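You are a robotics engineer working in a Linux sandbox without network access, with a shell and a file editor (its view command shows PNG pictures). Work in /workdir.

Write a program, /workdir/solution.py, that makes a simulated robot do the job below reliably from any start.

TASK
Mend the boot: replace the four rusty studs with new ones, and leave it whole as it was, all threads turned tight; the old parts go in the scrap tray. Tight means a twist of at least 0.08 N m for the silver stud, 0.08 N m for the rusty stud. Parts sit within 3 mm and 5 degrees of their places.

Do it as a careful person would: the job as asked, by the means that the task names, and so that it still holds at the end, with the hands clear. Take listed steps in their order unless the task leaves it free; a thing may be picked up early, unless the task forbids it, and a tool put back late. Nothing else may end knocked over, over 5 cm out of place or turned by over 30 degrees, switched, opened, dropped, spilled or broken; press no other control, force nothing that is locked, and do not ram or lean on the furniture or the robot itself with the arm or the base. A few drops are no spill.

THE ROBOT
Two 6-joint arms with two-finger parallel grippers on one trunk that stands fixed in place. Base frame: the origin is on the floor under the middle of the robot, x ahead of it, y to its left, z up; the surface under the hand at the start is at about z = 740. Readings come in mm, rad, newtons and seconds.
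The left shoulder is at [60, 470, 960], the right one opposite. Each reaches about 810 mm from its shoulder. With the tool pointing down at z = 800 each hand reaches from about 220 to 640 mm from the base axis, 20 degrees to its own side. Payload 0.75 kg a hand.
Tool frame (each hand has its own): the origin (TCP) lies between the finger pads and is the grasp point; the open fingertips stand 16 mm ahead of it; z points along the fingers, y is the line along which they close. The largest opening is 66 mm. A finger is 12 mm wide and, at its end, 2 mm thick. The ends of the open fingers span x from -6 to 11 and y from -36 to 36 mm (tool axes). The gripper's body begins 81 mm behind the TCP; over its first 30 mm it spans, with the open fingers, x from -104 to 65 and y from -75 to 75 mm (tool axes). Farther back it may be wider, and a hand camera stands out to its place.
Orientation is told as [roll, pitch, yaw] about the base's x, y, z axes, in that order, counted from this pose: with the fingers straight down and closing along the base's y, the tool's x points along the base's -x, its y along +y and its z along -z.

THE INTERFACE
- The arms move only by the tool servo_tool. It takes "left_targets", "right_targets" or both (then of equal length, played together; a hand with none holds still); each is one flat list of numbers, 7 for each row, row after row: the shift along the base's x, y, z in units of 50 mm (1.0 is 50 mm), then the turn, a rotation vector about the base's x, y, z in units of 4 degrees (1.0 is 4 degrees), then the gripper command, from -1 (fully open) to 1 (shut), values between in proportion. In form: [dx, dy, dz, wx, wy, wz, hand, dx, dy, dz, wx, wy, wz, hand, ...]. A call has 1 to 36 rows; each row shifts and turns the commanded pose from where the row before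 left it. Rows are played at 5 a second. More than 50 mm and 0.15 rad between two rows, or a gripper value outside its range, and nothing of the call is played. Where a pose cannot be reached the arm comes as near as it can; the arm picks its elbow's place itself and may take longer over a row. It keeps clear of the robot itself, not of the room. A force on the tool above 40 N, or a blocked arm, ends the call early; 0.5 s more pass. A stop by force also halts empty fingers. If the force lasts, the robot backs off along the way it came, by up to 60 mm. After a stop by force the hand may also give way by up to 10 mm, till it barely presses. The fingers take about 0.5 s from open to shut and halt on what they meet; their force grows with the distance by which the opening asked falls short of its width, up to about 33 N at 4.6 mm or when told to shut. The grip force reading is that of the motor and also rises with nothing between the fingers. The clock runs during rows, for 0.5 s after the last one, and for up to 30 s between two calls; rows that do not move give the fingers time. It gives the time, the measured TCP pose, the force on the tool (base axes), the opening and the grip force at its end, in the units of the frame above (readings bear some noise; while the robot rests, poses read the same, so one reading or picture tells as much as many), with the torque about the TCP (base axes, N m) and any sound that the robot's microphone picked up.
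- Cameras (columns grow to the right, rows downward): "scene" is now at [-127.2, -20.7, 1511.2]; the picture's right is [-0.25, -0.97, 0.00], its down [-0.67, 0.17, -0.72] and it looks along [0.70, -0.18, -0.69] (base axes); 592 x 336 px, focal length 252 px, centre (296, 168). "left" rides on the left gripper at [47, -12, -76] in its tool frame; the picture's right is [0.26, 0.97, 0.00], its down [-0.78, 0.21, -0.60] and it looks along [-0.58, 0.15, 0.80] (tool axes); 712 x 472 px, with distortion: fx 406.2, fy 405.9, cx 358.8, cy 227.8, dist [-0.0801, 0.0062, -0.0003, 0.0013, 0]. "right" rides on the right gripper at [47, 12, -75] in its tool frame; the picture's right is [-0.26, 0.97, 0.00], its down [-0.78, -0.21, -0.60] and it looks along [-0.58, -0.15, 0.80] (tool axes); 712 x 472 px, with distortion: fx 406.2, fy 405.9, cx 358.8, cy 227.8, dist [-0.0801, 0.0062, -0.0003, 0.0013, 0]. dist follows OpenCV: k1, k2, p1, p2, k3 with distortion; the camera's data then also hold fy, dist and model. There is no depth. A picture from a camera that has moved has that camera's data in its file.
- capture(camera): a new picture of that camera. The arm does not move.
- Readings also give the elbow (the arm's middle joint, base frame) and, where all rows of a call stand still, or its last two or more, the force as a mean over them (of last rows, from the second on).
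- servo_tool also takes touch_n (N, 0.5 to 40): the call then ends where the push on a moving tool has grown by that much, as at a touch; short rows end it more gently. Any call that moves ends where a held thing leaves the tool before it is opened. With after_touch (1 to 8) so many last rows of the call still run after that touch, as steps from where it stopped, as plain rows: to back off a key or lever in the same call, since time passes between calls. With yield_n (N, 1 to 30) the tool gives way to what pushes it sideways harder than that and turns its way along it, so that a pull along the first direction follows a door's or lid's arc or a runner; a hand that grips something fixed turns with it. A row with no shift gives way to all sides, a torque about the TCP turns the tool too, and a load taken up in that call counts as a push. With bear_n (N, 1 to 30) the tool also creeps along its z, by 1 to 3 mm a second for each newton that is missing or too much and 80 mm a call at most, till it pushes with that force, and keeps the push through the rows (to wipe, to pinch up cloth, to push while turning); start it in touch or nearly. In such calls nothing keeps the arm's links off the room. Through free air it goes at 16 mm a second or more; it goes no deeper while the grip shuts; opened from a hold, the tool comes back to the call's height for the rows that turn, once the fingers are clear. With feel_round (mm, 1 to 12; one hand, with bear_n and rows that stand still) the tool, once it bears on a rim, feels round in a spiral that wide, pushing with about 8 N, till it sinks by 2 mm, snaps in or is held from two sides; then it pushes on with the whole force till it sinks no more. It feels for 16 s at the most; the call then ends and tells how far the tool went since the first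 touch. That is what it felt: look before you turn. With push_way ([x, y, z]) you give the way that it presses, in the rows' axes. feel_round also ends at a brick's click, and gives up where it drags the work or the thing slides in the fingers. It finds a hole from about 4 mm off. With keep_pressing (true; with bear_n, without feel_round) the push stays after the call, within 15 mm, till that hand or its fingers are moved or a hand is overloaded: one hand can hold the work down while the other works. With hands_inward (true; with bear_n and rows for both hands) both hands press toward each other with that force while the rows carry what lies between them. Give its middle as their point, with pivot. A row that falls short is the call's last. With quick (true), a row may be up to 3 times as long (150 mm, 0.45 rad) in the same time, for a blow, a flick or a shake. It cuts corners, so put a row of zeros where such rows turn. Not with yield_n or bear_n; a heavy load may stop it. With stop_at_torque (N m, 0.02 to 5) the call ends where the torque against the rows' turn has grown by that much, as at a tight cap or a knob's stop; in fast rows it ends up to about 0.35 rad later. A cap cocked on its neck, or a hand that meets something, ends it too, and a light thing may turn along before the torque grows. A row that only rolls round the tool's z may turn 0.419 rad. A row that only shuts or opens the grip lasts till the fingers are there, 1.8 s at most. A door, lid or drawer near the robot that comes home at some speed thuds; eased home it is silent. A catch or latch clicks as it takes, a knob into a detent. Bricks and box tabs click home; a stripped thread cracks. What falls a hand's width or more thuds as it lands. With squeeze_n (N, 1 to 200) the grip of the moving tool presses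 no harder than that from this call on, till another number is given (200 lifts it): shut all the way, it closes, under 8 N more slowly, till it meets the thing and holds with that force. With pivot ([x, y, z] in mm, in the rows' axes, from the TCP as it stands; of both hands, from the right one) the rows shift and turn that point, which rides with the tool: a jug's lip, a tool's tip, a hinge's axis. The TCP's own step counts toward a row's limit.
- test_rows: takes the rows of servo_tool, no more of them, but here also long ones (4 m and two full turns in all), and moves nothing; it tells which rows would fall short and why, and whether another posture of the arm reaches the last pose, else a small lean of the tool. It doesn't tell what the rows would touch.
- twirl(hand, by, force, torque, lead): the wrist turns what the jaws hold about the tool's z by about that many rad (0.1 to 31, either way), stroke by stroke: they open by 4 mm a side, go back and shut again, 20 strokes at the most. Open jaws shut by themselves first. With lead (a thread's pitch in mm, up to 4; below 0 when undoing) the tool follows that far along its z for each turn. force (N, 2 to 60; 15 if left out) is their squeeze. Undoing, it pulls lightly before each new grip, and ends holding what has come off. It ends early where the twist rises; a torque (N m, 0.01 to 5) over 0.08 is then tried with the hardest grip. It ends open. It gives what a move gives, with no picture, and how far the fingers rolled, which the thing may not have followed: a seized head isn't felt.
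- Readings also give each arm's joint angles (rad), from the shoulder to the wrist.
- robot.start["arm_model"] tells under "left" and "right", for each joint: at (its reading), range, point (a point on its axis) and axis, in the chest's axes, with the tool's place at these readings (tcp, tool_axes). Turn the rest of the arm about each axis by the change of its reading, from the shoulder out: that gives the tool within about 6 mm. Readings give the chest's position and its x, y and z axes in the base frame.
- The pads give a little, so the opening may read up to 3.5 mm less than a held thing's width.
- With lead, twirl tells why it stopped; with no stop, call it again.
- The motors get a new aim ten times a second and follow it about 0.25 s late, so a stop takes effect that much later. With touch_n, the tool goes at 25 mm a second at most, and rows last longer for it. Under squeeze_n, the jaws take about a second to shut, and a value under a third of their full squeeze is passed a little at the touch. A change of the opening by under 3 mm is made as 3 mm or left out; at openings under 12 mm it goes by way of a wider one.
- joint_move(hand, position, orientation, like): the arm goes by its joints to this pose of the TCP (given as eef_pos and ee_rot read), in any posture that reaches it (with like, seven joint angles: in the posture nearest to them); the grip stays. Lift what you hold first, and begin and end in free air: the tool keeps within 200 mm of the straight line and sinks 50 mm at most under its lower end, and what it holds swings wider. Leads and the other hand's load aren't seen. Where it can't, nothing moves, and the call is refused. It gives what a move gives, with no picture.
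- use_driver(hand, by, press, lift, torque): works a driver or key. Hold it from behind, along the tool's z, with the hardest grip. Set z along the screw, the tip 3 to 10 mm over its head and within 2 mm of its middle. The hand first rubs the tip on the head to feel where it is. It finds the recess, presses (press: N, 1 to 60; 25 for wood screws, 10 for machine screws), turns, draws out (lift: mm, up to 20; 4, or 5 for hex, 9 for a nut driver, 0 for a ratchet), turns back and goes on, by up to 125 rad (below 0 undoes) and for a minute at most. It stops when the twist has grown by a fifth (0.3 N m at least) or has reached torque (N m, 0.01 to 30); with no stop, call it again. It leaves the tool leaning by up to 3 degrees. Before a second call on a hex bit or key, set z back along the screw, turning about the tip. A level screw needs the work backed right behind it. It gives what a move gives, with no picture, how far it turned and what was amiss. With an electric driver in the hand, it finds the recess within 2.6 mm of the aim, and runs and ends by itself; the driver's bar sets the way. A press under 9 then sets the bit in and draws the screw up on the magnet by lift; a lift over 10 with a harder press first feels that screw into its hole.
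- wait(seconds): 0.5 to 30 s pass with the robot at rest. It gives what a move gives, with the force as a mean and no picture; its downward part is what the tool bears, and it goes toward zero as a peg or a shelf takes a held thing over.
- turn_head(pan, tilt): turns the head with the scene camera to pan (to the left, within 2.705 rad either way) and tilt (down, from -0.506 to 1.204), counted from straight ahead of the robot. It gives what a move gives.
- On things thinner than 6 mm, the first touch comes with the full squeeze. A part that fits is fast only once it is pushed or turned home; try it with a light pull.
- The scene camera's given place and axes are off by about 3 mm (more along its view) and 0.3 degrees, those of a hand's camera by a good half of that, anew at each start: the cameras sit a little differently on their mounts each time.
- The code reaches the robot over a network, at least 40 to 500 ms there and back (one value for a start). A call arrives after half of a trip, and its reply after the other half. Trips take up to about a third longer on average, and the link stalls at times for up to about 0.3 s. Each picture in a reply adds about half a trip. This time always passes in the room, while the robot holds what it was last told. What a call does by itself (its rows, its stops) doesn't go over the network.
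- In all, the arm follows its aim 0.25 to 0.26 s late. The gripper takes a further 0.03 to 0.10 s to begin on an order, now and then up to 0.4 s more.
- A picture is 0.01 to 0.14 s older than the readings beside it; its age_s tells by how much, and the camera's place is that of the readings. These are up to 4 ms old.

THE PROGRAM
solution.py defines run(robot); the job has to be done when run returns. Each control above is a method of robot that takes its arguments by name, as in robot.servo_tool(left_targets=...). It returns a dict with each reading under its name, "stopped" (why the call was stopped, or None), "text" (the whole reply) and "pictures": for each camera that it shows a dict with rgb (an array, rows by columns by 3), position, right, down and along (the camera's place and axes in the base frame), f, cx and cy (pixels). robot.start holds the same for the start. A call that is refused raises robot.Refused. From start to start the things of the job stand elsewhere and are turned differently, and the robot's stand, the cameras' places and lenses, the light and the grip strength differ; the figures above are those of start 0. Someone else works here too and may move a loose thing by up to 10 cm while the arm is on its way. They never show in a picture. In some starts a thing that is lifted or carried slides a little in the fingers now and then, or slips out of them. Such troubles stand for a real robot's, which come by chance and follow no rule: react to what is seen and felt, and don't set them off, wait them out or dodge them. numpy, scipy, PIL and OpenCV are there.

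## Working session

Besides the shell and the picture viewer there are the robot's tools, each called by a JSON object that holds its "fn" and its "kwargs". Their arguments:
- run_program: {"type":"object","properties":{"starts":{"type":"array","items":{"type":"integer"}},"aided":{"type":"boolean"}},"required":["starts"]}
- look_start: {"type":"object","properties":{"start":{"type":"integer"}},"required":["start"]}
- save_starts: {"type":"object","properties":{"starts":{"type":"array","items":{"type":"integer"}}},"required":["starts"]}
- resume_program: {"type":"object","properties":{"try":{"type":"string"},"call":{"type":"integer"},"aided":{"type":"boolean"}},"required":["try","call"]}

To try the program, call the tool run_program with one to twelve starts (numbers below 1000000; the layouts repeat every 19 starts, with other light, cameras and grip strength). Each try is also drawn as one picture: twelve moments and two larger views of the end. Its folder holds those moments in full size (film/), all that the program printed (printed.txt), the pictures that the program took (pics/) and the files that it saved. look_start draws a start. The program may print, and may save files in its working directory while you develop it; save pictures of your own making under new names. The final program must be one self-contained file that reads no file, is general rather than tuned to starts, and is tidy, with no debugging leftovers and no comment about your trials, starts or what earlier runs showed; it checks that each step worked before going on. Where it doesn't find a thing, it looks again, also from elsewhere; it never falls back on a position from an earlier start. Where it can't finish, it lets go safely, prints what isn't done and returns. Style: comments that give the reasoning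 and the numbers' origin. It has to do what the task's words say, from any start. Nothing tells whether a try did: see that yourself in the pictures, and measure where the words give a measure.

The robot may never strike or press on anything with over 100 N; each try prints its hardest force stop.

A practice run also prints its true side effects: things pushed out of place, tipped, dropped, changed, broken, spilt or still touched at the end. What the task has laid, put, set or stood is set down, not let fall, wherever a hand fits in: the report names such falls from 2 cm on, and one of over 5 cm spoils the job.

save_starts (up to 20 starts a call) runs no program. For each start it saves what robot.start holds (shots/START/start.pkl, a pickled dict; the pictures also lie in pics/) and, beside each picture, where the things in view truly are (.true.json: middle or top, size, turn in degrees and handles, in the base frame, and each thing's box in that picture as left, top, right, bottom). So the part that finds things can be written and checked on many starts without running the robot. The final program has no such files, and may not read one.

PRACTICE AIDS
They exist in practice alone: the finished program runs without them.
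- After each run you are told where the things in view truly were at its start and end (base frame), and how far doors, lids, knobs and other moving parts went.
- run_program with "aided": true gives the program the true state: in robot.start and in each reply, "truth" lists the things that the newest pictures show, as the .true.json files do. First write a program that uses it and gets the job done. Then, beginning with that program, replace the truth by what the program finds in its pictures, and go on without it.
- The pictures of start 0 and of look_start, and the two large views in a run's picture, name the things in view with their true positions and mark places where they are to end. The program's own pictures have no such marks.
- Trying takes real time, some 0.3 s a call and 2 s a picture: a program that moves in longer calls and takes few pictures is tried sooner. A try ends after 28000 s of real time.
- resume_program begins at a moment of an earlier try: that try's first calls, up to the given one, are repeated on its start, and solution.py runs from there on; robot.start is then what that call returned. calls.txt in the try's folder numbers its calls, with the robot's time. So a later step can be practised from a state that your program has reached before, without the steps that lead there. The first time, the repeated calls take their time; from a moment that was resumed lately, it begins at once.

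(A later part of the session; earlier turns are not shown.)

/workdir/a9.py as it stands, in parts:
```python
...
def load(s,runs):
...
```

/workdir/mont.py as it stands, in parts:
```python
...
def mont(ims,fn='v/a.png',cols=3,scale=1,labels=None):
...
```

```bash
cd /workdir && cat src/e7.py src/dev.py src/guard.py mk.sh o.sh off.py crop.py tr.py; ls runs; ls runs/014_start12 | head
```

```text
LIMIT=1500
def run(robot):
    A=Arm(robot,'right');L=Arm(robot,'left')
    travel(L,frame(attitude(0,0),np.array([350,470,1020.])),ANYTHING)
    B=Boot(A)
    mode=[t for t in robot.start['truth'] if t['name'].endswith('boot')][0]['centre'][0]
    seat=(min if mode<500 else max)(B.seats,key=lambda s:norm(s-A.shoulder)).copy()
    T=Thread(A,seat,'rusty');a,b=T.span;T.approach(a,[]);tot=0
    for k in range(40):
        if not T.take(a): return
        T.turn(b-a);tot+=b-a
        if tot>5.3*6.28 and T.comes_off(): break
        T.go_back(b,a)
        if tot>9*6.28: return
    note('OFF after',tot/6.283,T.height);A.look();note(nearest_truth(T.centre))
    held=carry(inverse(T.pose(b)),T.centre);R=T.pose(b)[:3,:3];S=np.r_[T.centre[:2],T.floor]
    A.move(frame(R,S+30*UP,held),5,rest=2);v=A.look();note(nearest_truth(T.centre));show(A)
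    p,sc=spot_upright(v,LOOSE['rusty'],carry(v.tool,held));note('inhand',held,carry(inverse(v.tool),p),sc);held=carry(inverse(v.tool),p)
    A.move(frame(R,S+16*UP-R[:,0]*[14,14,0],held),8,rest=2);A.look()
    offs=[0,1.5,3,-2.2,0] if mode<500 else [0]
    for i,off in enumerate(offs):
        P=frame(R,S+9*UP+R[:,1]*off,held)
        A.move(shifted(P,4*UP),8);A.move(P,2);note('TRIAL',off,A.settle(P,.7));A.look();note(tr()[-4:],nearest_truth(T.centre))
        A.feel(-8,4);note('in',(carry(A.pose,held)-S));A.look();note(nearest_truth(T.centre));T.centre=carry(A.pose,held);done=0;caught=False
        for ang in((.7,.8,1.5,2.5) if mode<500 else (b-a,)):
            T.turn(-ang);done+=ang;note('in',carry(A.pose,held)-S,A.push)
            if not T.comes_off(): caught=True;break
            A.feel(-8,4);T.centre=carry(A.pose,held)
        A.look();note('caught',caught,done,nearest_truth(T.centre))
        if i==len(offs)-1: break
        T.turn(done+.1)
        if not T.comes_off(): note('STUCK');done=-.1;caught=True;break
    if not caught: return
    at=b-done;tot=done
    for k in range(40):
        T.go_back(at,b)
        if not T.take(b,squeeze_n=8 if tot>4*6.28 else 200): return
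        T.turn(a-b);tot+=b-a;at=a;note('turns',tot/6.283)
        if tot>6.8*6.28: break
    for sq in(8,14,22,200):
        T.go_back(at,b);T.take(b,squeeze_n=sq);show(A,f'squeeze {sq}');at=b-.9
        for k in range(3): T.turn(-.3)
    T.go_back(at,b);T.sight();A.move(shifted(A.pose,30*UP))

# ======== dev only
import pickle, time
np.set_printoptions(precision=2, suppress=True, linewidth=200)
LOG = []; STATE = {'n': 0, 't': 0}
def note(*a): print(f"[{STATE['n']} {STATE['t']:.0f}s]", *[round(float(x), 2) if isinstance(x, (float, np.floating)) else (x.round(2).tolist() if isinstance(x, np.ndarray) else x) for x in a])
def save(): pickle.dump(LOG, open('log.pkl', 'wb'))
class Spy:
    def __init__(s, r): s.r = r; s.start = r.start; s.Refused = r.Refused
    def __getattr__(s, k):
        def f(**kw):
            STATE['n'] += 1; r = getattr(s.r, k)(**kw); STATE['t'] = r.get('time_s', STATE['t'])
            if r.get('truth') and k == 'capture': STATE['truth'] = r['truth']
            LOG.append(dict(n=STATE['n'], call=k, kw={a: (len(b) // 7 if a.endswith('targets') else b) for a, b in kw.items()}, r={a: b for a, b in r.items() if a not in ('pictures', 'arm_model') and (a != 'truth' or k == 'capture')}))
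            if r.get('stopped'): note('STOP', k, r['stopped'])
            extra = [l for l in r['text'].split('\n') if 'sound' in l.lower() or 'heard' in l.lower()]
            if extra: note('SOUND', extra)
            return r
        return f
_look = Arm.look
def _l(s):
    v = _look(s); v.n = STATE['n']; LOG[-1]['cal'] = (s.offsets.copy(), s.rise, s.mount.copy(), s.gap, s.given_mount); v.truth = STATE.get('truth'); return v
Arm.look = _l
def note_lag(A, last, heading, free, path): LOG[-1].update(side=A.side, cmd=A.command.copy(), q=A.joints, want=last, heading=heading, free=free, trim=A.trim.copy(), steps=len(path), run=abs(path[-1] - path[max(len(path) - 4, 0)]))
def show(A, t=''):
    T = A.pose; note(t, carry(T, [3, 0, 16]), 'tilt', np.degrees(T[:2, 2]), 'F', A.reading('wrist_force'), A.reading('wrist_torque'), 'gap', A.gap, float(A.reading('grip_force')))
def tr(kind='stud'):
    return [(t['name'][0], t['centre'], t['yaw'], t['tilt']) for t in STATE.get('truth') or [] if t['name'].endswith(kind)]
_run0 = run
def run(robot): _run0(Spy(robot))
def nearest_truth(p):
    T = tr()
    if not T: return None
    t = min(T, key=lambda t: norm(np.array(t[1]) - p)); return (t[0], [int(v) for v in t[1]], int(t[2]), t[3])

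_run=run
def run(robot):
    import signal,threading,os,sys,traceback,time
    limit=int(globals().get('LIMIT',600))
    def boom(*a): raise KeyboardInterrupt('watchdog')
    t=threading.Timer(limit+30,lambda:(sys.stdout.flush(),os._exit(3)));t.daemon=True;t.start()
    try: signal.signal(signal.SIGALRM,boom);signal.alarm(limit)
    except Exception as e: print('no alarm',e)
    t0=time.time();out=sys.stdout;sys.stdout=open('out.txt','w',buffering=1)
    try: _run(robot)
    except BaseException: traceback.print_exc(file=sys.stdout);print(traceback.format_exc()[-500:],file=out)
    finally:
        try: signal.alarm(0)
        except Exception: pass
        t.cancel();save();sys.stdout=out;print('real s',round(time.time()-t0),'cpu',round(time.process_time()))
#!/bin/bash
cat p/*.py "$@" src/dev.py src/guard.py > solution.py && python -c "import solution"
#!/bin/bash
# compact view of a run's notes
sed -e 's/, /,/g; s/\]\s*\[/][/g; s/  */ /g' runs/$1/out.txt | cut -c1-${2:-130}
"offline helpers: load parts, rebuild Views from saved pictures"
import glob,pickle,json,os,time,sys
for _f in sorted(glob.glob('p/*.py')): exec(compile(open(_f).read(),_f,'exec'))
from mont import mont
from tr import truth
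np.set_printoptions(precision=2,suppress=True,linewidth=170)
class Fake:
    def __init__(s,start): s.start=pickle.load(open(f'shots/{start}/start.pkl','rb'))
def load_view(arm,f,gap=66):
    pic=json.load(open(f[:-4]+'.json'));pic['rgb']=cv2.imread(f)[...,::-1].copy()
    for k,v in arm.robot.start['pictures'][arm.side].items(): pic.setdefault(k,v)
    v=View(arm,pic,arm.backward(arm.camera_pose(pic)@inverse(arm.given_mount)),gap);v.file=f;return v
def drawp(view,shape,p,a=UP,gam=.6,sc=1.5):
    P=Patch(view,p);im=(255*(P.rgb/255.)**gam).astype(np.uint8);im[P.free==0]//=2;im=cv2.resize(im,None,fx=sc,fy=sc)
    for u in P.outline(shape,p[None],a[None])[0][0]: cv2.circle(im,tuple(np.rint((u+.5)*sc-.5).astype(int)),0,(0,255,0))
    return im[::-1,::-1,::-1].copy()
class Run:
    def __init__(s,run):
        s.run=run;s.start=int(run.split('start')[1].split('_')[0]);s.log=pickle.load(open(f'runs/{run}/log.pkl','rb'))
        F=sorted([f for f in glob.glob(f'runs/{run}/pics/*.png') if '/000_' not in f],key=lambda f:int(f.split('/')[-1].split('_')[0]))
        C=[e for e in s.log if e['call']=='capture'];s.cap={e['n']:(e,f) for e,f in zip(C,F)}
        if len(C)!=len(F): print('pics',len(F),'captures',len(C))
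        s.fake=Fake(0)
    def view(s,n,arm=None):
        e,f=s.cap[n];A=arm or Arm(s.fake,e['kw']['camera'])
        if arm is None: A.offsets,A.rise,A.mount,_,A.given_mount=e['cal']
        v=load_view(A,f,e['cal'][3]);v.truth=e['r'].get('truth');v.n=n;return v
"crop.py [full] run n n ... : close-ups between the fingers"
exec(open('off.py').read())
ims=[];lab=[];full=False
for n in sys.argv[1:]:
    if n=='full': full=True;continue
    if '_' in n: R=Run(n);continue
    n=min(R.cap,key=lambda k:abs(k-int(n)));im=cv2.imread(R.cap[n][1]);im=im if full else im[70:300,230:490]
    ims.append((255*(im/255.)**.6).astype(np.uint8)[::-1,::-1]);lab.append(n)
mont(ims,cols=3 if full else 4,scale=.66 if full else 1.3,labels=lab)
import json,sys,pickle
def truth(s,root='shots'):
    th={}
    for c in ('scene','left','right'):
        for t in json.load(open(f'{root}/{s}/pics/000_{c}.true.json'))['things']:
            th[(t['name'],tuple(t.get('centre',t.get('top'))))]=t
    return list(th.values())
if __name__=='__main__':
  for s in map(int,sys.argv[1:]):
    d=pickle.load(open(f'shots/{s}/start.pkl','rb'))
    print('==',s,d['left_eef_pos'],d['right_eef_pos'],d['head pan, tilt'])
    T=truth(s)
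    print('  ','; '.join(f"{t['name'][:6]} {[int(v) for v in t['centre']]} y{t['yaw']:.0f}"+(f" {t['size']}" if t['name'][0] in 'gf' and s<3 else '') for t in T if 'stud' != t['name'][-4:] and 'centre' in t))
    print('   loose','; '.join(f"{[int(v) for v in t['centre']]} t{t['tilt']}" for t in T if 'stud' == t['name'][-4:] and t['centre'][2]<800))
    print('   boot','; '.join(f"{t['name'][0]}{[int(v) for v in t['centre']]}" for t in T if 'stud' == t['name'][-4:] and t['centre'][2]>800))
003_start2
005_start2
005_start6
005_start8
006_start2
007_start2
007_start6
007_start8
008_start2
009_start1
009_start2
009_start8
010_start0
011_start2
011_start6
011_start8
012_start10
012_start12
012_start2
012_start8
013_start10
013_start12
013_start16
013_start7
014_start10
014_start12
014_start16
calls.txt
film
film.png
log.pkl
out.txt
pics
printed.txt
solution.py
```

```bash
cd /workdir && ./o.sh 014_start12 | sed -n '100,260p' | cut -c1-220
```

```text
[140 192s] feel 4.0 [0.21,-0.11,-4.63] -0.25 16.7
[141 193s] feel 6.0 [0.21,-0.02,-4.73] 1.75 16.7
[142 194s] feel 8.0 [0.36,0.02,-4.78] 5.36 16.7
[142 194s] in [0.36,-2.92,4.67]
[143 194s] ('r',[416,-300,877],-98,1)
[144 195s] turn [0.3,0.96,0.0][-2.5,-0.2,6.6][0.0,0.21,-0.07] 16.7
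[144 195s] in [0.66,-1.96,4.58] 5.73
[145 196s] feel 2.0 [0.88,0.34,2.24] -1.81 16.7
[146 197s] feel 4.0 [1.13,0.38,3.89] -2.14 16.7
[147 198s] feel 2.0 [0.03,-0.39,-0.75] 0.48 16.7
[148 199s] feel 4.0 [0.05,-0.43,-3.69] 1.01 16.7
[149 200s] feel 6.0 [0.05,-0.43,-3.79] 3.63 16.7
[150 201s] feel 8.0 [0.05,-0.52,-3.89] 6.76 16.7
[151 203s] turn [0.67,0.87,-0.04][-2.8,-1.6,11.9][-0.06,0.2,0.0] 16.7
[151 203s] in [2.5,-1.24,4.43] 10.84
[152 204s] feel 2.0 [0.02,-0.22,1.91] -1.47 16.7
[153 205s] feel 4.0 [0.79,0.34,3.16] -0.76 16.7
[154 206s] feel 6.0 [0.64,0.02,4.05] -1.3 16.7
[155 207s] feel 2.0 [0.05,0.18,-0.52] 1.53 16.7
[156 208s] feel 4.0 [-0.99,-0.34,-3.71] -0.38 16.7
[157 208s] feel 6.0 [-0.99,-0.34,-3.9] 3.18 16.7
[158 210s] feel 8.0 [-0.92,-0.25,-3.99] 7.2 16.7
[159 212s] turn [0.96,0.39,0.18][-4.6,-2.0,8.5][0.01,0.06,-0.03] 16.7
[159 212s] in [3.16,-1.09,4.45] 7.53
[160 212s] feel 2.0 [0.69,-0.07,1.25] -1.17 16.7
[161 214s] feel 4.0 [0.14,-0.26,1.66] -2.83 16.7
[162 214s] feel 6.0 [2.18,0.22,6.13] -1.09 16.7
[163 215s] feel 2.0 [-0.77,-0.16,-2.24] 0.28 16.7
[164 216s] feel 4.0 [-0.97,-0.16,-3.04] 1.76 16.7
[165 217s] feel 6.0 [-1.3,-0.47,-5.98] 1.62 16.7
[166 218s] feel 8.0 [-1.3,-0.37,-6.08] 5.64 16.7
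[167 221s] turn [0.86,-0.03,0.42][-4.1,-1.9,4.6][0.07,-0.14,0.06] 16.7
[167 221s] in [4.89,-1.27,4.56] 4.22
[168 222s] feel 2.0 [0.99,0.68,1.83] -0.57 16.7
[169 223s] feel 4.0 [0.68,0.37,2.62] -2.04 16.7
[170 224s] feel 6.0 [1.18,0.4,5.27] -1.18 16.7
[171 225s] feel 2.0 [-1.15,-0.37,-3.11] -0.92 16.7
[172 226s] feel 4.0 [-1.05,-0.26,-3.41] 2.2 16.7
[173 227s] feel 6.0 [-1.11,-0.24,-5.19] 2.74 16.7
[174 228s] feel 8.0 [-1.1,-0.14,-5.29] 4.92 16.7
[175 228s] caught False 5.5 ('r',[420,-297,877],-54,0)
[176 232s] turn [0.12,-0.59,-0.92][-2.0,0.6,4.8][0.13,-0.17,-0.06] 16.7
[177 233s] feel 2.0 [0.09,-0.41,2.46] -0.24 16.7
[178 234s] feel 4.0 [0.05,-0.49,3.23] 0.17 16.7
[179 235s] feel 6.0 [0.29,-0.16,5.39] -1.27 16.7
[185 242s] TRIAL -2.2 0.44
[186 242s][('s',[463.0,-290.0,871.0],-171.0,0),('s',[424.0,-354.0,871.0],-171.0,0),('r',[472.0,-345.0,871.0],-171.0,0),('r',[415.0
[187 243s] feel 2.0 [0.0,0.51,-1.47] -0.7 16.7
[188 244s] feel 4.0 [0.18,0.07,-4.02] -0.73 16.7
[189 245s] feel 6.0 [0.05,-0.04,-4.11] 2.54 16.7
[190 246s] feel 8.0 [0.23,0.0,-4.17] 5.48 16.7
[190 246s] in [-0.29,2.5,4.61]
[191 246s] ('r',[416,-294,877],-97,1)
[192 248s] turn [-0.43,1.06,0.13][-4.2,-2.1,6.8][-0.11,0.09,0.03] 16.7
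[192 248s] in [-0.73,3.56,4.64] 5.67
[193 249s] feel 2.0 [0.88,0.32,0.97] -2.23 16.7
[194 250s] feel 4.0 [0.83,0.26,2.22] -1.13 16.7
[195 251s] feel 6.0 [1.31,0.53,5.63] -1.76 16.7
[196 252s] feel 2.0 [0.33,-0.6,-1.54] 0.97 16.7
[197 253s] feel 4.0 [-0.33,-0.92,-4.77] 1.43 16.7
[198 254s] feel 6.0 [0.3,-1.07,-5.54] -0.17 16.7
[199 255s] feel 8.0 [0.37,-1.21,-5.66] 6.65 16.7
[200 256s] turn [-0.49,0.52,0.08][-1.7,-1.0,7.6][-0.19,0.1,0.07] 16.7
[200 256s] in [0.44,3.38,4.59] 6.82
[201 257s] feel 2.0 [0.97,0.36,1.55] -1.81 16.7
[202 258s] feel 4.0 [1.05,0.58,3.99] -2.14 16.7
[203 259s] feel 2.0 [0.7,0.77,-1.42] 1.46 16.7
[204 260s] feel 4.0 [0.11,0.41,-3.75] 1.47 16.7
[205 261s] feel 6.0 [0.11,0.41,-3.85] 3.48 16.7
[206 262s] feel 8.0 [0.21,0.41,-3.95] 8.69 16.7
[207 264s] turn [0.79,0.61,0.06][-2.3,-1.3,10.7][-0.04,0.12,0.0] 16.7
[207 264s] in [2.47,4.96,4.46] 9.94
[208 265s] feel 2.0 [0.34,-0.16,2.63] 0.68 16.7
[209 266s] feel 4.0 [0.43,-0.14,3.02] -1.73 16.7
[210 267s] feel 6.0 [1.15,0.28,5.66] -0.13 16.7
[211 268s] feel 2.0 [-0.27,-0.36,-2.23] 1.52 16.7
[212 269s] feel 4.0 [-0.78,-0.46,-2.94] 2.0 16.7
[213 270s] feel 6.0 [-1.18,-0.7,-5.57] 1.39 16.7
[214 271s] feel 8.0 [-1.18,-0.7,-5.67] 4.32 16.7
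[215 273s] turn [0.8,0.25,0.51][-2.2,-0.3,5.9][0.03,0.0,0.03] 16.7
[215 273s] in [3.23,4.8,4.6] 5.58
[216 274s] feel 2.0 [-0.14,-0.39,1.89] -1.32 16.7
[217 275s] feel 4.0 [0.06,-0.13,4.81] -0.97 16.7
[218 276s] feel 2.0 [0.53,-0.71,-1.32] 2.0 16.7
[219 278s] feel 4.0 [-0.26,-0.98,-3.15] 1.14 16.7
[220 278s] feel 6.0 [-0.53,-1.31,-4.7] 3.35 16.7
[221 279s] feel 8.0 [-0.52,-1.21,-4.7] 6.19 16.7
[222 279s] caught False 5.5 ('r',[418,-293,877],-53,1)
[223 284s] turn [1.67,0.55,-1.02][-0.6,0.4,4.5][0.1,-0.17,0.0] 16.7
[224 284s] feel 2.0 [-0.73,-1.09,1.35] -1.81 16.7
[225 286s] feel 4.0 [-0.1,-1.04,4.56] -1.22 16.7
[228 290s] TRIAL 0 0.6
[229 290s][('s',[463.0,-290.0,871.0],-171.0,0),('s',[424.0,-354.0,871.0],-171.0,0),('r',[472.0,-345.0,871.0],-171.0,0),('r',[415.0
[230 291s] feel 2.0 [0.29,0.01,-0.7] 0.86 16.7
[231 292s] feel 4.0 [-0.49,-0.31,-3.59] -1.09 16.7
[232 293s] feel 6.0 [-0.26,-0.1,-4.1] 1.0 16.7
[233 294s] feel 8.0 [-0.42,-0.19,-5.58] 4.23 16.7
[233 294s] in [-0.9,-0.5,3.39]
[234 294s] ('r',[415,-297,876],-97,0)
[235 296s] turn [0.13,0.73,-0.06][-4.9,-2.7,4.9][0.18,0.04,0.04] 16.7
[235 296s] in [-0.77,0.23,3.23] 4.04
[236 296s] feel 2.0 [-0.09,-0.0,0.4] -3.44 16.7
[237 298s] feel 4.0 [-0.15,-0.03,0.4] -7.06 16.7
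[239 298s] caught True 0.7 ('r',[415,-297,876],-138,0)
[241 301s] sight [0.41,0.21,0.97] 1.08 h 3.29 ('r',[415,-297,876],-138,0)
[244 304s] take 1.43 16.8 [-0.55,0.35,0.54]
[245 308s] turn [-1.03,-2.88,0.41][2.8,-0.1,0.5][0.07,-0.02,0.08] 16.7
[245 308s] turns 1.0
[247 312s] sight [-0.98,-2.35,0.36] 1.0 h 2.83 ('r',[414,-299,875],-97,0)
[249 314s] take 0.8 16.7 [-0.29,0.21,0.54]
[250 318s] turn [-0.57,-1.09,0.47][4.3,1.1,-3.6][0.03,-0.07,0.06] 16.7
[250 318s] turns 1.89
[252 323s] sight [-0.04,-0.61,1.03] 0.98 h 2.15 ('r',[413,-300,875],-58,0)
[254 325s] take 0.76 16.8 [0.02,0.0,0.58]
[255 329s] turn [-0.49,-0.64,0.15][5.4,2.4,0.4][-0.1,0.07,0.07] 16.8
[255 329s] turns 2.79
[257 334s] sight [-0.54,-0.84,0.04] 1.01 h 1.71 ('r',[413,-301,874],-18,0)
[258 335s] take 1.4 16.8 [-0.54,0.24,-1.25]
[259 339s] turn [-0.02,-0.23,0.56][-2.3,-2.3,0.7][-0.02,-0.02,0.04] 16.8
[259 339s] turns 3.68
[261 343s] sight [0.16,0.16,0.32] 1.06 h 0.93 ('r',[413,-301,873],24,0)
[264 346s] take 0.91 16.7 [0.22,-0.01,0.47]
[265 350s] turn [0.04,-0.06,0.0][-4.3,-1.8,1.0][0.2,0.03,0.04] 16.7
[265 350s] turns 4.57
[267 355s] sight [-0.22,-0.17,0.18] 1.02 h 0.24 ('r',[413,-301,872],62,0)
[268 357s] take 0.56 17.5 [0.19,0.04,-0.12]
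[269 361s] turn [0.18,-0.28,-0.04][0.0,0.3,-0.2][0.01,-0.16,0.02] 17.5
[269 361s] turns 5.46
[271 365s] sight [-0.15,-0.03,-0.54] 1.0 h 0.0 ('r',[413,-301,872],102,0)
[274 369s] take 1.25 17.7 [-0.73,0.39,0.39]
[275 374s] STOP servo_tool stopped in row 17 (right hand): the held thing left the tool; the commanded pose is now the measured on
[275 374s] turn [5.47,6.67,2.38][3.1,2.4,-1.5][-0.03,0.02,0.02] 5.1
[275 374s] turns 6.35
[277 379s] sight [-4.6,-3.48,-0.24] 1.07 h 0.0 ('r',[408,-304,871],-88,0)
[281 384s] take 3.67 17.3 [-0.19,0.03,2.32]
[282 388s] turn [-0.59,-0.88,-3.68][3.6,1.0,1.6][-0.05,-0.08,0.11] 17.3
[282 388s] turns 7.24
[284 392s] sight [-0.2,-0.16,-0.71] 1.04 h 0.0 ('r',[408,-304,871],-89,0)
[287 396s] take 1.14 17.7 [1.12,0.28,-0.23]
[287 396s] squeeze 8 [398.85,-309.21,868.62] tilt [-0.92,0.1] F [-0.1,-0.8,1.7][0.0,0.08,-0.02] gap 17.7 4.7
[288 397s] turn [-0.72,0.04,-0.89][-2.4,-0.6,3.3][-0.05,0.03,0.05] 17.5
[289 399s] turn [-0.48,0.23,-0.93][-2.1,-0.7,2.8][-0.1,0.1,0.14] 17.5
[290 400s] turn [-0.94,0.89,-0.08][-2.7,-0.1,2.6][0.01,0.02,0.08] 17.2
[292 402s] sight [-0.36,-0.14,-0.67] 1.04 h 0.0 ('r',[408,-304,871],-89,0)
[296 407s] take 1.73 17.2 [-0.16,0.28,1.76]
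[296 407s] squeeze 14 [400.01,-309.26,870.6] tilt [-0.67,0.14] F [3.6,2.2,0.8][-0.05,0.19,0.03] gap 17.2 11.5
[297 408s] turn [0.38,-0.11,0.03][-0.8,-0.1,1.1][0.12,-0.1,0.02] 17.2
[298 409s] turn [-0.32,0.12,1.0][0.9,0.1,-0.4][-0.03,0.12,0.1] 17.2
[299 411s] turn [-0.84,0.93,0.26][-0.5,0.7,0.8][-0.01,-0.13,0.08] 17.2
[301 413s] sight [0.21,0.17,-0.0] 0.99 h 0.0 ('r',[408,-304,871],-89,0)
[303 415s] take 1.0 17.0 [0.02,0.0,-0.02]
[303 415s] squeeze 22 [400.04,-309.38,869.06] tilt [-1.01,-0.09] F [2.5,1.6,0.2][-0.01,0.0,0.01] gap 17.0 19.3
[304 417s] turn [0.26,-0.0,-0.03][1.0,1.7,-0.2][0.06,-0.14,0.16] 17.2
[305 418s] turn [-0.73,0.44,0.01][-1.5,1.5,-0.1][0.08,-0.15,0.23] 16.8
[306 420s] turn [-1.35,0.8,0.08][-0.5,2.1,-1.5][0.09,-0.07,0.13] 16.8
[308 422s] sight [-0.52,0.26,-0.26] 0.93 h 0.0 ('r',[408,-304,871],-95,0)
[310 424s] take 0.48 16.7 [-0.29,-0.13,0.15]
[310 424s] squeeze 200 [399.94,-309.23,869.13] tilt [-0.69,-0.04] F [-1.1,0.0,2.0][0.08,-0.16,0.0] gap 16.7 32.9
[311 425s] turn [-0.64,0.21,-0.32][-0.8,-0.6,1.7][-0.04,0.05,0.26] 16.8
[312 427s] turn [-0.7,0.4,0.07][-0.3,-1.1,2.9][-0.08,0.13,0.35] 16.7
[313 428s] turn [-1.67,1.46,-0.05][-1.3,-0.5,2.9][0.12,-0.01,0.22] 16.7
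```

```bash
cd /workdir && ./o.sh 014_start12 | tail -2; echo ---; ./o.sh 014_start10 | grep -v feel | tail -62 | cut -c1-150; echo ---; ./o.sh 014_start16 | grep -v feel | tail -48 | cut -c1-130
```

```text
[313 428s] turn [-1.67,1.46,-0.05][-1.3,-0.5,2.9][0.12,-0.01,0.22] 16.7
[315 430s] sight [-0.12,-0.23,-0.86] 0.91 h 0.0 ('r',[408,-304,871],-95,0)
---
[218 280s] in [0.2,-0.21,4.83]
[219 280s] ('r',[333,-257,876],-59,0)
[220 281s] turn [0.49,-0.12,-0.21][-3.0,-2.8,14.1][-0.14,0.19,0.05] 16.5
[220 281s] in [0.7,-0.33,4.51] 12.56
[224 284s] caught True 0.7 ('r',[333,-257,876],-99,0)
[226 287s] sight [-0.44,-0.13,0.55] 0.95 h 4.72 ('r',[333,-257,876],-99,0)
[230 291s] take 0.88 16.8 [-0.34,-0.75,-0.57]
[231 295s] turn [0.03,-0.55,-0.09][-1.5,-1.3,3.1][0.05,-0.14,0.0] 16.8
[231 295s] turns 1.0
[233 301s] sight [0.14,-0.21,0.67] 0.96 h 4.12 ('r',[333,-257,875],-58,0)
[235 303s] take 0.86 16.5 [-0.84,-0.69,0.11]
[236 307s] turn [-0.4,-0.67,-0.0][2.2,0.9,4.4][-0.05,0.24,0.04] 16.5
[236 307s] turns 1.89
[238 312s] sight [0.35,0.21,0.31] 0.92 h 3.55 ('r',[333,-257,875],-18,0)
[239 313s] take 0.58 16.8 [0.39,-0.72,-0.21]
[240 317s] turn [-0.28,-0.37,-0.1][-3.1,-3.6,-0.2][0.11,0.0,0.05] 16.8
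[240 317s] turns 2.79
[242 322s] sight [-0.05,-0.11,-0.18] 0.93 h 2.85 ('r',[333,-257,874],20,0)
[245 325s] take 1.19 16.8 [-0.22,-0.8,-0.23]
[246 329s] turn [-0.25,-0.22,0.11][-4.6,-4.4,4.4][0.08,-0.12,0.03] 16.8
[246 329s] turns 3.68
[248 333s] sight [-0.0,0.14,0.09] 0.87 h 1.99 ('r',[333,-257,873],59,0)
[249 334s] take 0.71 16.8 [0.69,-0.97,-0.36]
[250 338s] turn [-0.51,-0.31,0.09][-3.4,-3.2,2.7][0.08,-0.02,0.1] 16.5
[250 338s] turns 4.57
[252 344s] sight [-0.01,-0.24,0.69] 0.94 h 1.22 ('r',[333,-257,872],100,0)
[254 347s] take 1.11 17.4 [-0.37,-0.57,-0.92]
[255 351s] turn [0.27,-0.34,0.2][-0.8,-0.8,2.3][0.13,-0.04,0.03] 17.4
[255 351s] turns 5.46
[257 355s] sight [0.22,-0.03,0.29] 0.92 h 0.66 ('r',[333,-257,872],138,0)
[259 358s] take 0.64 18.2 [0.75,-0.76,-1.35]
[260 362s] turn [-2.21,-1.75,-0.55][-3.2,-2.9,4.9][-0.04,0.19,0.01] 17.9
[260 362s] turns 6.35
[262 367s] sight [-3.57,-4.46,0.1] 0.87 h 0.0 ('r',[329,-262,871],-55,0)
[265 370s] take 1.13 17.4 [0.11,-0.6,-0.27]
[266 374s] turn [-0.25,-0.57,-0.66][-1.5,-0.3,1.4][0.1,-0.07,0.05] 17.6
[266 374s] turns 7.24
[268 379s] sight [0.66,0.16,0.71] 0.91 h 0.0 ('r',[329,-262,871],-57,0)
[269 381s] take 1.21 17.4 [-0.39,-0.57,-0.74]
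[269 381s] squeeze 8 [324.87,-261.72,868.43] tilt [-0.7,-0.49] F [0.1,0.3,0.4][0.08,-0.21,0.0] gap 17.4 7.6
[270 382s] turn [-0.51,-0.07,-0.15][1.4,-0.1,0.4][0.04,0.07,0.05] 17.6
[271 384s] turn [-0.46,0.43,0.34][-1.2,-0.6,0.0][-0.12,0.15,0.11] 17.4
[272 385s] turn [1.18,-0.9,-0.06][-1.6,-1.9,1.6][-0.05,0.16,0.03] 17.4
[274 387s] sight [-0.41,-0.13,0.5] 0.97 h 0.12 ('r',[329,-262,871],-57,0)
[276 390s] take 1.3 17.1 [0.64,-0.46,-1.09]
[276 390s] squeeze 14 [323.24,-262.07,868.13] tilt [-1.12,-0.33] F [4.9,3.6,0.2][-0.05,0.01,0.02] gap 17.1 11.9
[277 391s] turn [-0.21,0.17,0.14][5.0,2.0,0.4][-0.09,0.17,0.13] 17.4
[278 393s] turn [0.26,0.11,0.12][1.6,3.2,-0.3][-0.13,0.12,0.11] 17.1
[279 394s] turn [-0.52,0.32,0.31][1.8,1.0,-0.1][-0.14,0.14,0.1] 17.4
[281 396s] sight [0.14,-0.11,0.7] 0.85 h 0.17 ('r',[329,-262,871],-61,0)
[283 399s] take 1.3 16.8 [1.35,-0.67,-0.35]
[283 399s] squeeze 22 [322.55,-262.64,868.93] tilt [-1.11,-0.52] F [-1.3,0.0,1.1][-0.14,0.01,-0.03] gap 16.8 19.3
[284 400s] turn [0.44,0.39,0.04][-0.9,-2.1,2.7][-0.2,0.16,0.17] 17.1
[285 401s] turn [1.49,-0.24,-0.07][-0.9,-2.4,2.0][-0.1,0.17,0.06] 16.8
[286 403s] turn [1.2,-0.37,0.24][-1.6,-2.1,-0.1][0.11,-0.08,0.12] 17.1
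[288 405s] sight [0.14,0.08,0.17] 0.9 h 0.28 ('r',[329,-262,871],-61,0)
[290 407s] take 1.07 16.8 [-0.87,-0.55,0.32]
[290 407s] squeeze 200 [324.72,-261.73,869.52] tilt [-0.53,-0.43] F [-3.0,-2.0,0.1][-0.11,0.09,0.07] gap 16.8 33.5
[291 409s] turn [0.97,0.22,0.04][-1.4,-1.6,-0.2][-0.01,0.24,0.23] 16.8
[292 410s] turn [0.16,0.29,-0.16][-1.9,-1.0,-0.5][-0.08,0.16,0.14] 16.8
[293 411s] turn [0.65,-0.21,0.04][-1.3,-2.0,-0.4][-0.04,0.12,0.25] 16.8
[295 414s] sight [0.47,-0.03,1.09] 0.97 h 0.22 ('r',[329,-262,871],-61,0)
---
[301 544s] take 1.17 17.5 [1.21,-0.44,-0.73]
[302 547s] turn [-0.16,-0.56,-0.24][-8.7,-5.5,0.1][0.18,-0.05,0.07] 17.5
[302 547s] turns 5.79
[304 551s] sight [0.6,0.53,-0.75] 0.96 h 0.0 ('r',[692,-253,871],-57,0)
[305 553s] take 1.11 17.6 [0.38,-0.43,0.04]
[306 556s] turn [0.2,-0.23,-0.34][-8.9,-5.9,1.5][0.11,-0.08,0.12] 17.5
[306 556s] turns 6.0
[308 559s] sight [1.19,1.47,-1.32] 0.99 h 0.0 ('r',[692,-253,871],-117,0)
[309 561s] take 0.81 17.5 [0.58,-0.37,0.21]
[310 564s] turn [0.79,-0.01,0.02][-8.9,-5.6,0.7][0.11,-0.03,0.05] 17.5
[310 564s] turns 6.21
[312 568s] sight [1.43,1.77,-1.48] 1.0 h 0.0 ('r',[692,-253,871],-124,0)
[313 570s] take 1.06 17.6 [1.12,-0.34,0.35]
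[314 572s] turn [0.51,-0.15,0.01][-6.4,-3.9,0.6][0.17,-0.08,0.09] 17.5
[314 572s] turns 6.41
[316 576s] sight [1.06,1.56,-1.66] 0.97 h 0.0 ('r',[692,-253,871],-125,0)
[319 580s] take 1.35 17.5 [-0.4,-0.13,-0.09]
[320 583s] turn [-0.16,0.67,-0.03][-10.4,-5.2,1.8][0.12,-0.01,0.08] 17.5
[320 583s] turns 6.62
[322 586s] sight [2.08,2.69,-1.38] 0.96 h 0.0 ('r',[692,-253,871],-126,0)
[324 590s] take 1.23 17.6 [0.38,-0.28,0.45]
[325 593s] turn [1.48,-1.01,0.32][-8.0,-5.5,0.7][0.11,-0.05,0.11] 17.5
[325 593s] turns 6.83
[327 596s] sight [1.1,1.38,-1.46] 0.98 h 0.0 ('r',[692,-253,871],-126,0)
[330 600s] take 1.13 17.5 [-1.06,-0.23,1.05]
[330 600s] squeeze 8 [688.3,-239.89,872.03] tilt [19.66,32.71] F [2.6,0.5,0.3][0.01,0.02,-0.04] gap 17.5 7.1
[331 602s] turn [-1.03,-0.71,-0.63][11.2,2.2,-0.1][0.04,0.13,0.12] 17.5
[332 604s] turn [-0.88,-0.42,0.08][8.4,2.7,-0.5][0.04,0.04,0.02] 17.5
[333 605s] turn [-0.31,-0.3,-0.17][-8.9,-4.5,1.6][0.07,-0.05,0.07] 17.3
[335 608s] sight [1.62,1.82,-1.6] 1.0 h 0.0 ('r',[692,-253,871],-126,0)
[336 610s] take 0.94 17.3 [2.39,-0.13,0.1]
[336 610s] squeeze 14 [690.07,-237.23,873.59] tilt [19.7,32.9] F [-5.4,-0.9,1.0][-0.08,-0.03,0.12] gap 17.3 12.2
[337 612s] turn [-0.87,-0.19,-0.7][10.0,1.8,-2.0][-0.01,0.15,0.08] 17.1
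[338 614s] turn [-0.9,-0.72,0.14][9.8,3.9,-2.3][0.06,0.1,0.09] 17.3
[339 616s] turn [-0.29,-0.14,-0.1][-9.0,-4.2,0.4][0.1,-0.09,0.12] 17.1
[341 619s] sight [1.37,1.71,-1.49] 1.01 h 0.0 ('r',[692,-253,871],-129,0)
[342 620s] take 0.91 16.7 [1.32,-0.19,0.3]
[342 620s] squeeze 22 [689.53,-238.04,873.05] tilt [19.57,32.77] F [-2.5,-1.9,0.7][-0.08,0.08,0.07] gap 16.7 18.1
[343 622s] turn [-0.87,-0.79,-0.32][11.3,2.4,-2.7][0.03,0.11,0.1] 16.9
[344 624s] turn [-1.71,-0.64,-0.02][9.7,2.3,-2.9][0.01,0.17,0.17] 16.9
[345 625s] turn [-0.04,-0.11,-0.05][-6.9,-3.5,-0.3][0.16,-0.1,0.13] 16.9
[347 628s] sight [1.33,1.61,-1.27] 1.0 h 0.0 ('r',[692,-253,871],-138,0)
[348 630s] take 1.06 16.6 [0.86,-0.01,0.41]
[348 630s] squeeze 200 [689.61,-238.39,872.9] tilt [19.47,32.94] F [-3.2,-0.9,1.7][-0.06,0.03,-0.01] gap 16.6 32.9
[349 631s] turn [-0.51,-0.26,-0.4][12.6,3.2,-2.0][0.04,0.13,0.22] 16.9
[350 633s] turn [-0.96,-0.52,-0.1][10.6,2.8,-3.5][0.08,0.14,0.24] 16.6
[351 635s] turn [-0.59,-0.2,0.14][-8.0,-3.8,0.6][0.16,-0.14,0.18] 16.7
[353 638s] sight [1.32,1.3,-1.29] 1.0 h 0.0 ('r',[692,-253,871],-138,0)
```

```bash
cd /workdir && ./o.sh 014_start12 | grep -n -A8 'OFF' | cut -c1-200; python crop.py 014_start12 64 66 68 72 77 229 234 308
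```

```text
30:[63 110s] OFF after 6.24 4.98
31-[64 110s] ('r',[416,-296,882],-95,1)
32-[66 113s] ('r',[414,-297,900],-95,1)
33-[66 113s][406.9,-302.22,897.69] tilt [-0.69,-0.09] F [0.7,0.0,-2.6][-0.02,-0.16,-0.01] gap 16.7 33.0
34-[66 113s] inhand [3.4,0.0,12.57][2.31,0.08,14.52] 0.24
35-[71 120s] TRIAL 0 0.48
36-[72 120s][('s',[463.0,-290.0,871.0],-171.0,0),('s',[424.0,-354.0,871.0],-171.0,0),('r',[472.0,-345.0,871.0],-171.0,0),('r',[416.0,
37-[73 121s] feel 2.0 [-0.39,0.49,-0.3] 2.12 16.7
38-[74 122s] feel 4.0 [-0.87,0.07,-3.64] 2.75 16.7
```

View /workdir/v/a.png

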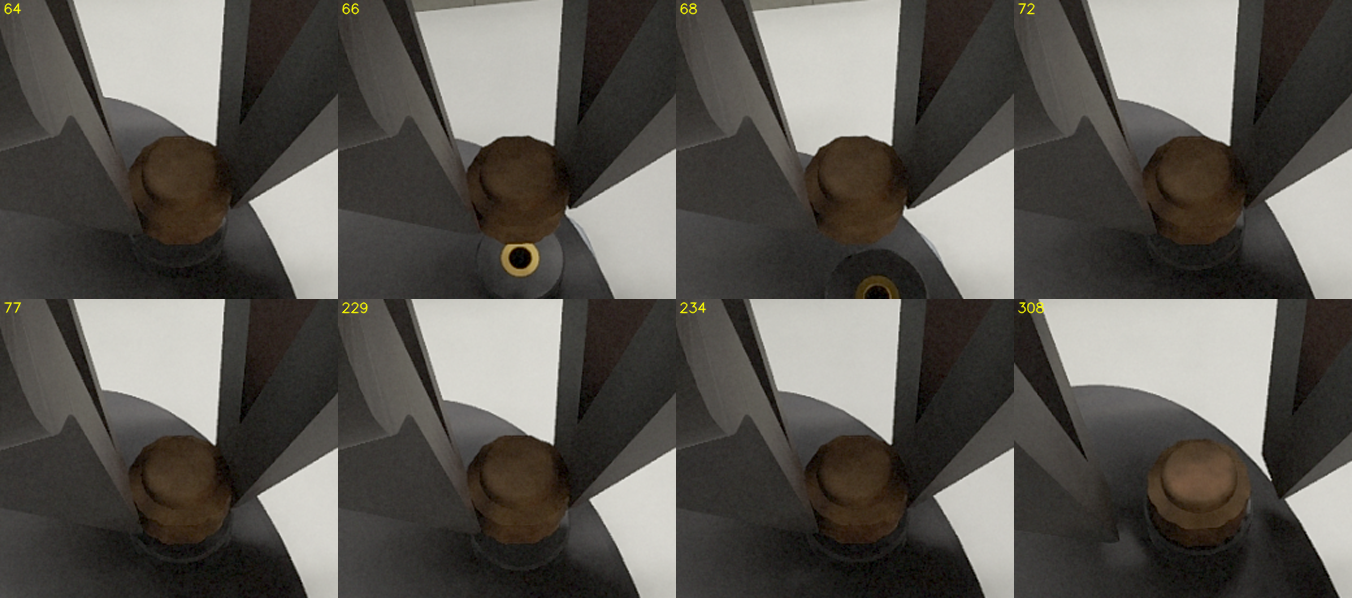

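```bash
cd /workdir && cat runs/014_start12/printed.txt | head -30; python - <<'E'
import pickle,re,collections
for r in ('014_start12','014_start10','014_start16'):
    L=pickle.load(open(f'runs/{r}/log.pkl','rb'))
    C=collections.Counter()
    for e in L:
        for l in e['r']['text'].split('\n'):
            C[re.sub(r'[-\d.]+','#',l)[:110]]+=1
    if r=='014_start12':
        for k,v in C.items(): print(v,k)
        base=set(C)
    else: print([k for k in C if k not in base])
print(L[-1]['r'].keys())
E
```

```text
real s 590 cpu 4
268 time_s: #
268 left_eef_pos: [#, #, #]
268 left_ee_rot: [#, #, #]
268 left_wrist_force: [#, #, #]
268 left_wrist_torque: [#, #, #]
268 left_finger_gap: #
268 left_grip_force: #
268 left_joint angles: [#, #, #, #, #, #, #]
268 left_elbow: [#, #, #]
268 right_eef_pos: [#, #, #]
268 right_ee_rot: [#, #, #]
268 right_wrist_force: [#, #, #]
268 right_wrist_torque: [#, #, #]
268 right_finger_gap: #
268 right_grip_force: #
268 right_joint angles: [#, #, #, #, #, #, #]
268 right_elbow: [#, #, #]
268 chest position: [#, #, #]
268 chest axes: [[#, #, #], [#, #, #], [#, #, #]]
268 head pan, tilt: [#, #]
31 left_mean force: [#, #, #]
31 right_mean force: [#, #, #]
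1 left joints allow a turn about the tool's z of: [#, #]
48 taken
265 right joints allow a turn about the tool's z of: [#, #]
1 stopped in row # (right hand): the held thing left the tool; the commanded pose is now the measured one
[]
[]
dict_keys(['stopped', 'text', 'time_s', 'left_eef_pos', 'left_ee_rot', 'left_wrist_force', 'left_wrist_torque', 'left_finger_gap', 'left_grip_force', 'left_joint angles', 'left_elbow', 'right_eef_pos', 'right_ee_rot', 'right_wrist_force', 'right_wrist_torque', 'right_finger_gap', 'right_grip_force', 'right_joint angles', 'right_elbow', "right joints allow a turn about the tool's z of", 'chest position', 'chest axes', 'head pan, tilt'])
```

```bash
cd /workdir && python tr.py 0 1 2 3 4 5 6 7 8 9 10 11 12 13 14 15 16 17 18 | grep -v '==\|boot ' | cut -c1-200; cat src/vis0.py | tail -40; cat a2.py | head -30
```

```text
   footba [573, -343, 803] y-172 [257.0, 150.0, 127.0]; scrap  [595, -50, 755] y-31; green  [585, 160, 749] y-90 [130.0, 140.0, 18.0]
   loose [702, 125, 750] t121; [522, 102, 758] t0; [696, 189, 750] t180
   footba [505, -266, 803] y-174 [257.0, 150.0, 127.0]; scrap  [527, -72, 755] y17; green  [535, 160, 749] y-90 [130.0, 140.0, 18.0]
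   loose [502, 97, 758] t0; [651, 152, 749] t90
   footba [493, -245, 803] y-151 [257.0, 150.0, 127.0]; scrap  [532, -24, 755] y-81; green  [535, 160, 749] y-90 [130.0, 140.0, 18.0]
   loose [469, 101, 758] t0; [456, 149, 751] t172; [647, 200, 750] t121; [523, 66, 750] t121
   footba [484, -104, 803] y-146; scrap  [605, 117, 755] y-97; green  [616, 315, 749] y-83
   loose [601, 198, 749] t90; [509, 220, 749] t90
   footba [525, -294, 803] y-177
   loose [610, 272, 750] t121; [505, 185, 750] t180; [520, 135, 758] t0; [688, 137, 749] t90
   footba [466, -225, 803] y-133; scrap  [538, 40, 755] y-174
   loose [488, 160, 749] t90; [621, 268, 757] t42; [567, 136, 749] t39; [664, 160, 749] t39
   footba [494, -272, 803] y-143; scrap  [517, -6, 755] y-90; green  [528, 157, 749] y-95
   loose [521, 72, 749] t90; [413, 175, 749] t90; [558, 127, 762] t0
   footba [527, -189, 803] y142; scrap  [531, 87, 755] y76
   loose [650, 302, 758] t0; [473, 199, 750] t121; [685, 225, 750] t180
   footba [474, -282, 803] y180; green  [535, 110, 749] y-90; scrap  [571, -71, 755] y114
   loose [659, 64, 749] t90; [662, 165, 749] t90; [571, 29, 750] t180; [409, 112, 749] t39
   footba [560, -325, 803] y-109; scrap  [543, -59, 755] y149; green  [535, 160, 749] y-90
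   loose [530, 220, 757] t39; [647, 208, 750] t121; [480, 135, 758] t0
   footba [355, -230, 803] y173
   loose 
   footba [533, -334, 803] y-170; green  [535, 110, 749] y-90; scrap  [564, -134, 755] y-60
   loose [511, -11, 749] t39; [569, 48, 758] t0; [636, 167, 750] t180
   footba [486, -314, 803] y-171
   loose 
   footba [454, -190, 803] y-164; green  [532, 217, 749] y-85
   loose [465, 233, 758] t0; [648, 249, 749] t90; [566, 193, 762] t0
   footba [562, -241, 803] y123; scrap  [518, -6, 755] y-89; green  [537, 209, 749] y-96
   loose [658, 231, 750] t121; [496, 100, 749] t90; [479, 255, 758] t0; [624, 200, 750] t180
   footba [588, -245, 803] y168; scrap  [470, 15, 755] y-62; green  [539, 211, 749] y-81
   loose [442, 226, 749] t90; [632, 264, 750] t121; [507, 103, 750] t180; [544, 275, 758] t0
   footba [600, -252, 803] y-152; scrap  [571, 16, 755] y-94; green  [527, 212, 749] y-91
   loose [455, 105, 750] t121; [515, 103, 750] t121
   footba [580, -276, 803] y-161; green  [541, 149, 749] y-89; scrap  [595, -38, 755] y-26
   loose [586, 214, 758] t0; [542, 224, 750] t0; [583, 87, 758] t0; [485, 174, 758] t0
   footba [593, -303, 803] y136; scrap  [512, -52, 755] y-58; green  [535, 160, 749] y-90
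   loose [615, 142, 749] t39; [413, 198, 749] t90; [510, 271, 750] t121; [642, 246, 750] t121
        g=(np.arange(2*s.m+1)-s.m)/s.S;X,Y=np.meshgrid(g,g)
        uv=project(at+X[...,None]*s.R[:,0]+Y[...,None]*s.R[:,1],c,Rc).astype(np.float32)
        s.rgb=cv2.remap(rgb,uv,None,cv2.INTER_CUBIC,borderMode=cv2.BORDER_REPLICATE)
        s.free=cv2.remap(free,uv,None,cv2.INTER_NEAREST).astype(np.float32)
        L=np.log(s.rgb.astype(np.float32)+25);px=s.d/406*s.S;s.F=[]
        B=cv2.GaussianBlur(L,(0,0),max(.7*px,.9))
        gx,gy=(cv2.Scharr(B,-1,*o,scale=px/32) for o in((1,0),(0,1)))
        E=(gx*gx+gy*gy).mean(2);F=np.dstack([(gx*gx-gy*gy).mean(2),(2*gx*gy).mean(2)])
        F=F/(np.sqrt(E+eps**2)*np.sqrt(cv2.GaussianBlur(E,(0,0),2.0*max(px,1.3))+eps**2))[...,None]*s.free[...,None]
        s.F=[F,cv2.GaussianBlur(F,(0,0),.55*s.S)]
    def edges(s,shape,P,A):
        P=((P-s.c)@s.R).astype(np.float32);A=(A@s.R).astype(np.float32)
        eye=-P/np.linalg.norm(P,axis=1)[:,None];c=np.clip((eye*A).sum(1),-1,1);i=np.rint(np.degrees(np.arccos(c))/3).astype(int)
        y=np.cross(A,eye)+np.float32(1e-7);y/=np.linalg.norm(y,axis=1)[:,None];M=np.stack([np.cross(y,A),y,A],1)
        X=shape.points[i]@M+P[:,None];T=shape.tangents[i]@M
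        u=X[...,:2]/X[...,2:];t=T[...,:2]-u*T[...,2:]
        return u*np.float32(s.d*s.S)+np.float32(s.m),t,shape.length[i]
    def score(s,shape,P,A,level=0):
        u,t,L=s.edges(shape,P,A);F=cv2.remap(s.F[level],u,None,cv2.INTER_LINEAR);tx,ty=t[...,0],t[...,1]
        return ((F[...,0]*(ty*ty-tx*tx)-F[...,1]*2*tx*ty)/(tx*tx+ty*ty+1e-6)).mean(1)*np.sqrt(L/110)
    def draw(s,shape,p,a):
        im=s.rgb.copy();im[s.free==0]//=2
        for u in s.edges(shape,p[None],a[None])[0][0]:
            x,y=np.rint(u).astype(int)
            if 0<=x<len(im) and 0<=y<len(im): im[y,x]=(0,255,0)
        return im

def climb(score,x,spread,rounds=7,n=150,seed=0):
    rng=np.random.default_rng(seed);x=np.array(x,float);C=np.diag(np.square(spread))
    for _ in range(rounds):
        X=x+rng.standard_normal((n,len(x)))@np.linalg.cholesky(C+1e-12*np.eye(len(x))).T
        best=X[np.argsort(-score(X))[:n//8]];d=best-x;C=.25*C+.75*d.T@d/len(d);x=best.mean(0)
    return x,score(x[None])[0]
def axis_of(t,az): return np.stack([np.sin(t)*np.cos(az),np.sin(t)*np.sin(az),np.cos(t)+0*az],-1)
def refine(patches,shape,p,a,sp=.7,sa=.08,level=0,**kw):
    e1=unit(np.cross(a,[.3,.5,.7]));e2=np.cross(a,e1)
    def pa(X):
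        A=a+X[:,3:4]*e1+X[:,4:5]*e2;return p+X[:,:3],A/np.linalg.norm(A,axis=1)[:,None]
    x,sc=climb(lambda X:np.mean([q.score(shape,*pa(X),level) for q in patches],0),np.zeros(5),[sp]*3+[sa]*2,**kw)
    P,A=pa(x[None]);return P[0],A[0],sc
exec(open('src/base0.py').read());from plot import plots;from mont import mont
import glob,json,itertools
from scipy.optimize import least_squares
from scipy import ndimage as ni
from tr import truth
np.set_printoptions(precision=2,suppress=True,linewidth=150)
K=np.array([[406.2,0,358.8],[0,405.9,227.8],[0,0,1]]);D=np.array([-0.0801,0.0062,-0.0003,0.0013,0])
def proj(P,c,Rc): return cv2.projectPoints((np.asarray(P,float)-c)@Rc,np.zeros(3),np.zeros(3),K,D)[0][:,0]
def caps(run):
    L=[e for e in pickle.load(open(f'runs/{run}/log.pkl','rb')) if e['kind']=='cap']
    F=[f for f in sorted(glob.glob(f'runs/{run}/pics/*.png'),key=lambda f:int(f.split('/')[-1].split('_')[0])) if '/000_' not in f]
    for e,f in zip(L,F):
        e['file']=f;c=e['pic'];e['c']=c['position'];Rc=np.array([c['right'],c['down'],c['along']]).T;e['Rc']=Ro.from_matrix(Rc).as_matrix()
    return L
def holes(im):
    f=cv2.GaussianBlur(im.astype(np.float32),(0,0),.7);b,g,r=f[...,0],f[...,1],f[...,2]
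    gr=(g>1.35*r+6)&(g>1.1*b)
    bg=cv2.medianBlur(im[...,1],41).astype(np.float32)
    dark=(g<.55*bg);lab,n=ni.label(dark);out=[]
    for i,sl in enumerate(ni.find_objects(lab)):
        if sl[0].stop-sl[0].start>30 or sl[1].stop-sl[1].start>30: continue
        m=lab==i+1
        if m.sum()<4: continue
        m2=ni.binary_dilation(m,iterations=2);ring=ni.binary_dilation(m,iterations=5)&~m2
        if gr[ring].mean()<.97: continue
        b0=np.median(g[ring]);w=np.clip((b0*.9-g)/(b0*.6),0,1)*m2
        y,x=ni.center_of_mass(w);out.append((x,y))
    return np.array(out)
if __name__=='__main__':
  data=[]
```

```bash
cd /workdir && cat mont.py && python - <<'E'
import cv2
from mont import mont
ims=[];lab=[]
for s in (0,5,17):
    im=cv2.imread(f'shots/{s}/pics/000_scene.png');ims.append(cv2.resize(im,(712,404)));lab.append(s)
    ims[-1]=cv2.copyMakeBorder(ims[-1],0,68,0,0,0)
    ims.append(cv2.imread(f'shots/{s}/pics/000_left.png'));lab.append(s)
mont(ims,cols=2,scale=.9,labels=lab)
E
```

```text
import sys,cv2,numpy as np,os
def mont(ims,fn='v/a.png',cols=3,scale=1,labels=None):
    ims=[cv2.imread(i) if isinstance(i,str) else i for i in ims]
    ims=[cv2.resize(i,None,fx=scale,fy=scale,interpolation=cv2.INTER_AREA if scale<1 else cv2.INTER_CUBIC) for i in ims]
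    H=max(i.shape[0] for i in ims);W=max(i.shape[1] for i in ims);cols=min(cols,len(ims))
    o=np.zeros((H*((len(ims)+cols-1)//cols),W*cols,3),np.uint8)
    for k,i in enumerate(ims):
        y,x=(k//cols)*H,(k%cols)*W;o[y:y+i.shape[0],x:x+i.shape[1]]=i
        if labels: cv2.putText(o,str(labels[k]),(x+3,y+13),0,.45,(0,255,255),1,cv2.LINE_AA)
    cv2.imwrite(fn,o)
if __name__=='__main__':
    mont(sys.argv[3:],cols=int(sys.argv[1]),scale=float(sys.argv[2]),labels=[os.path.basename(f)[:-4] for f in sys.argv[3:]])
```

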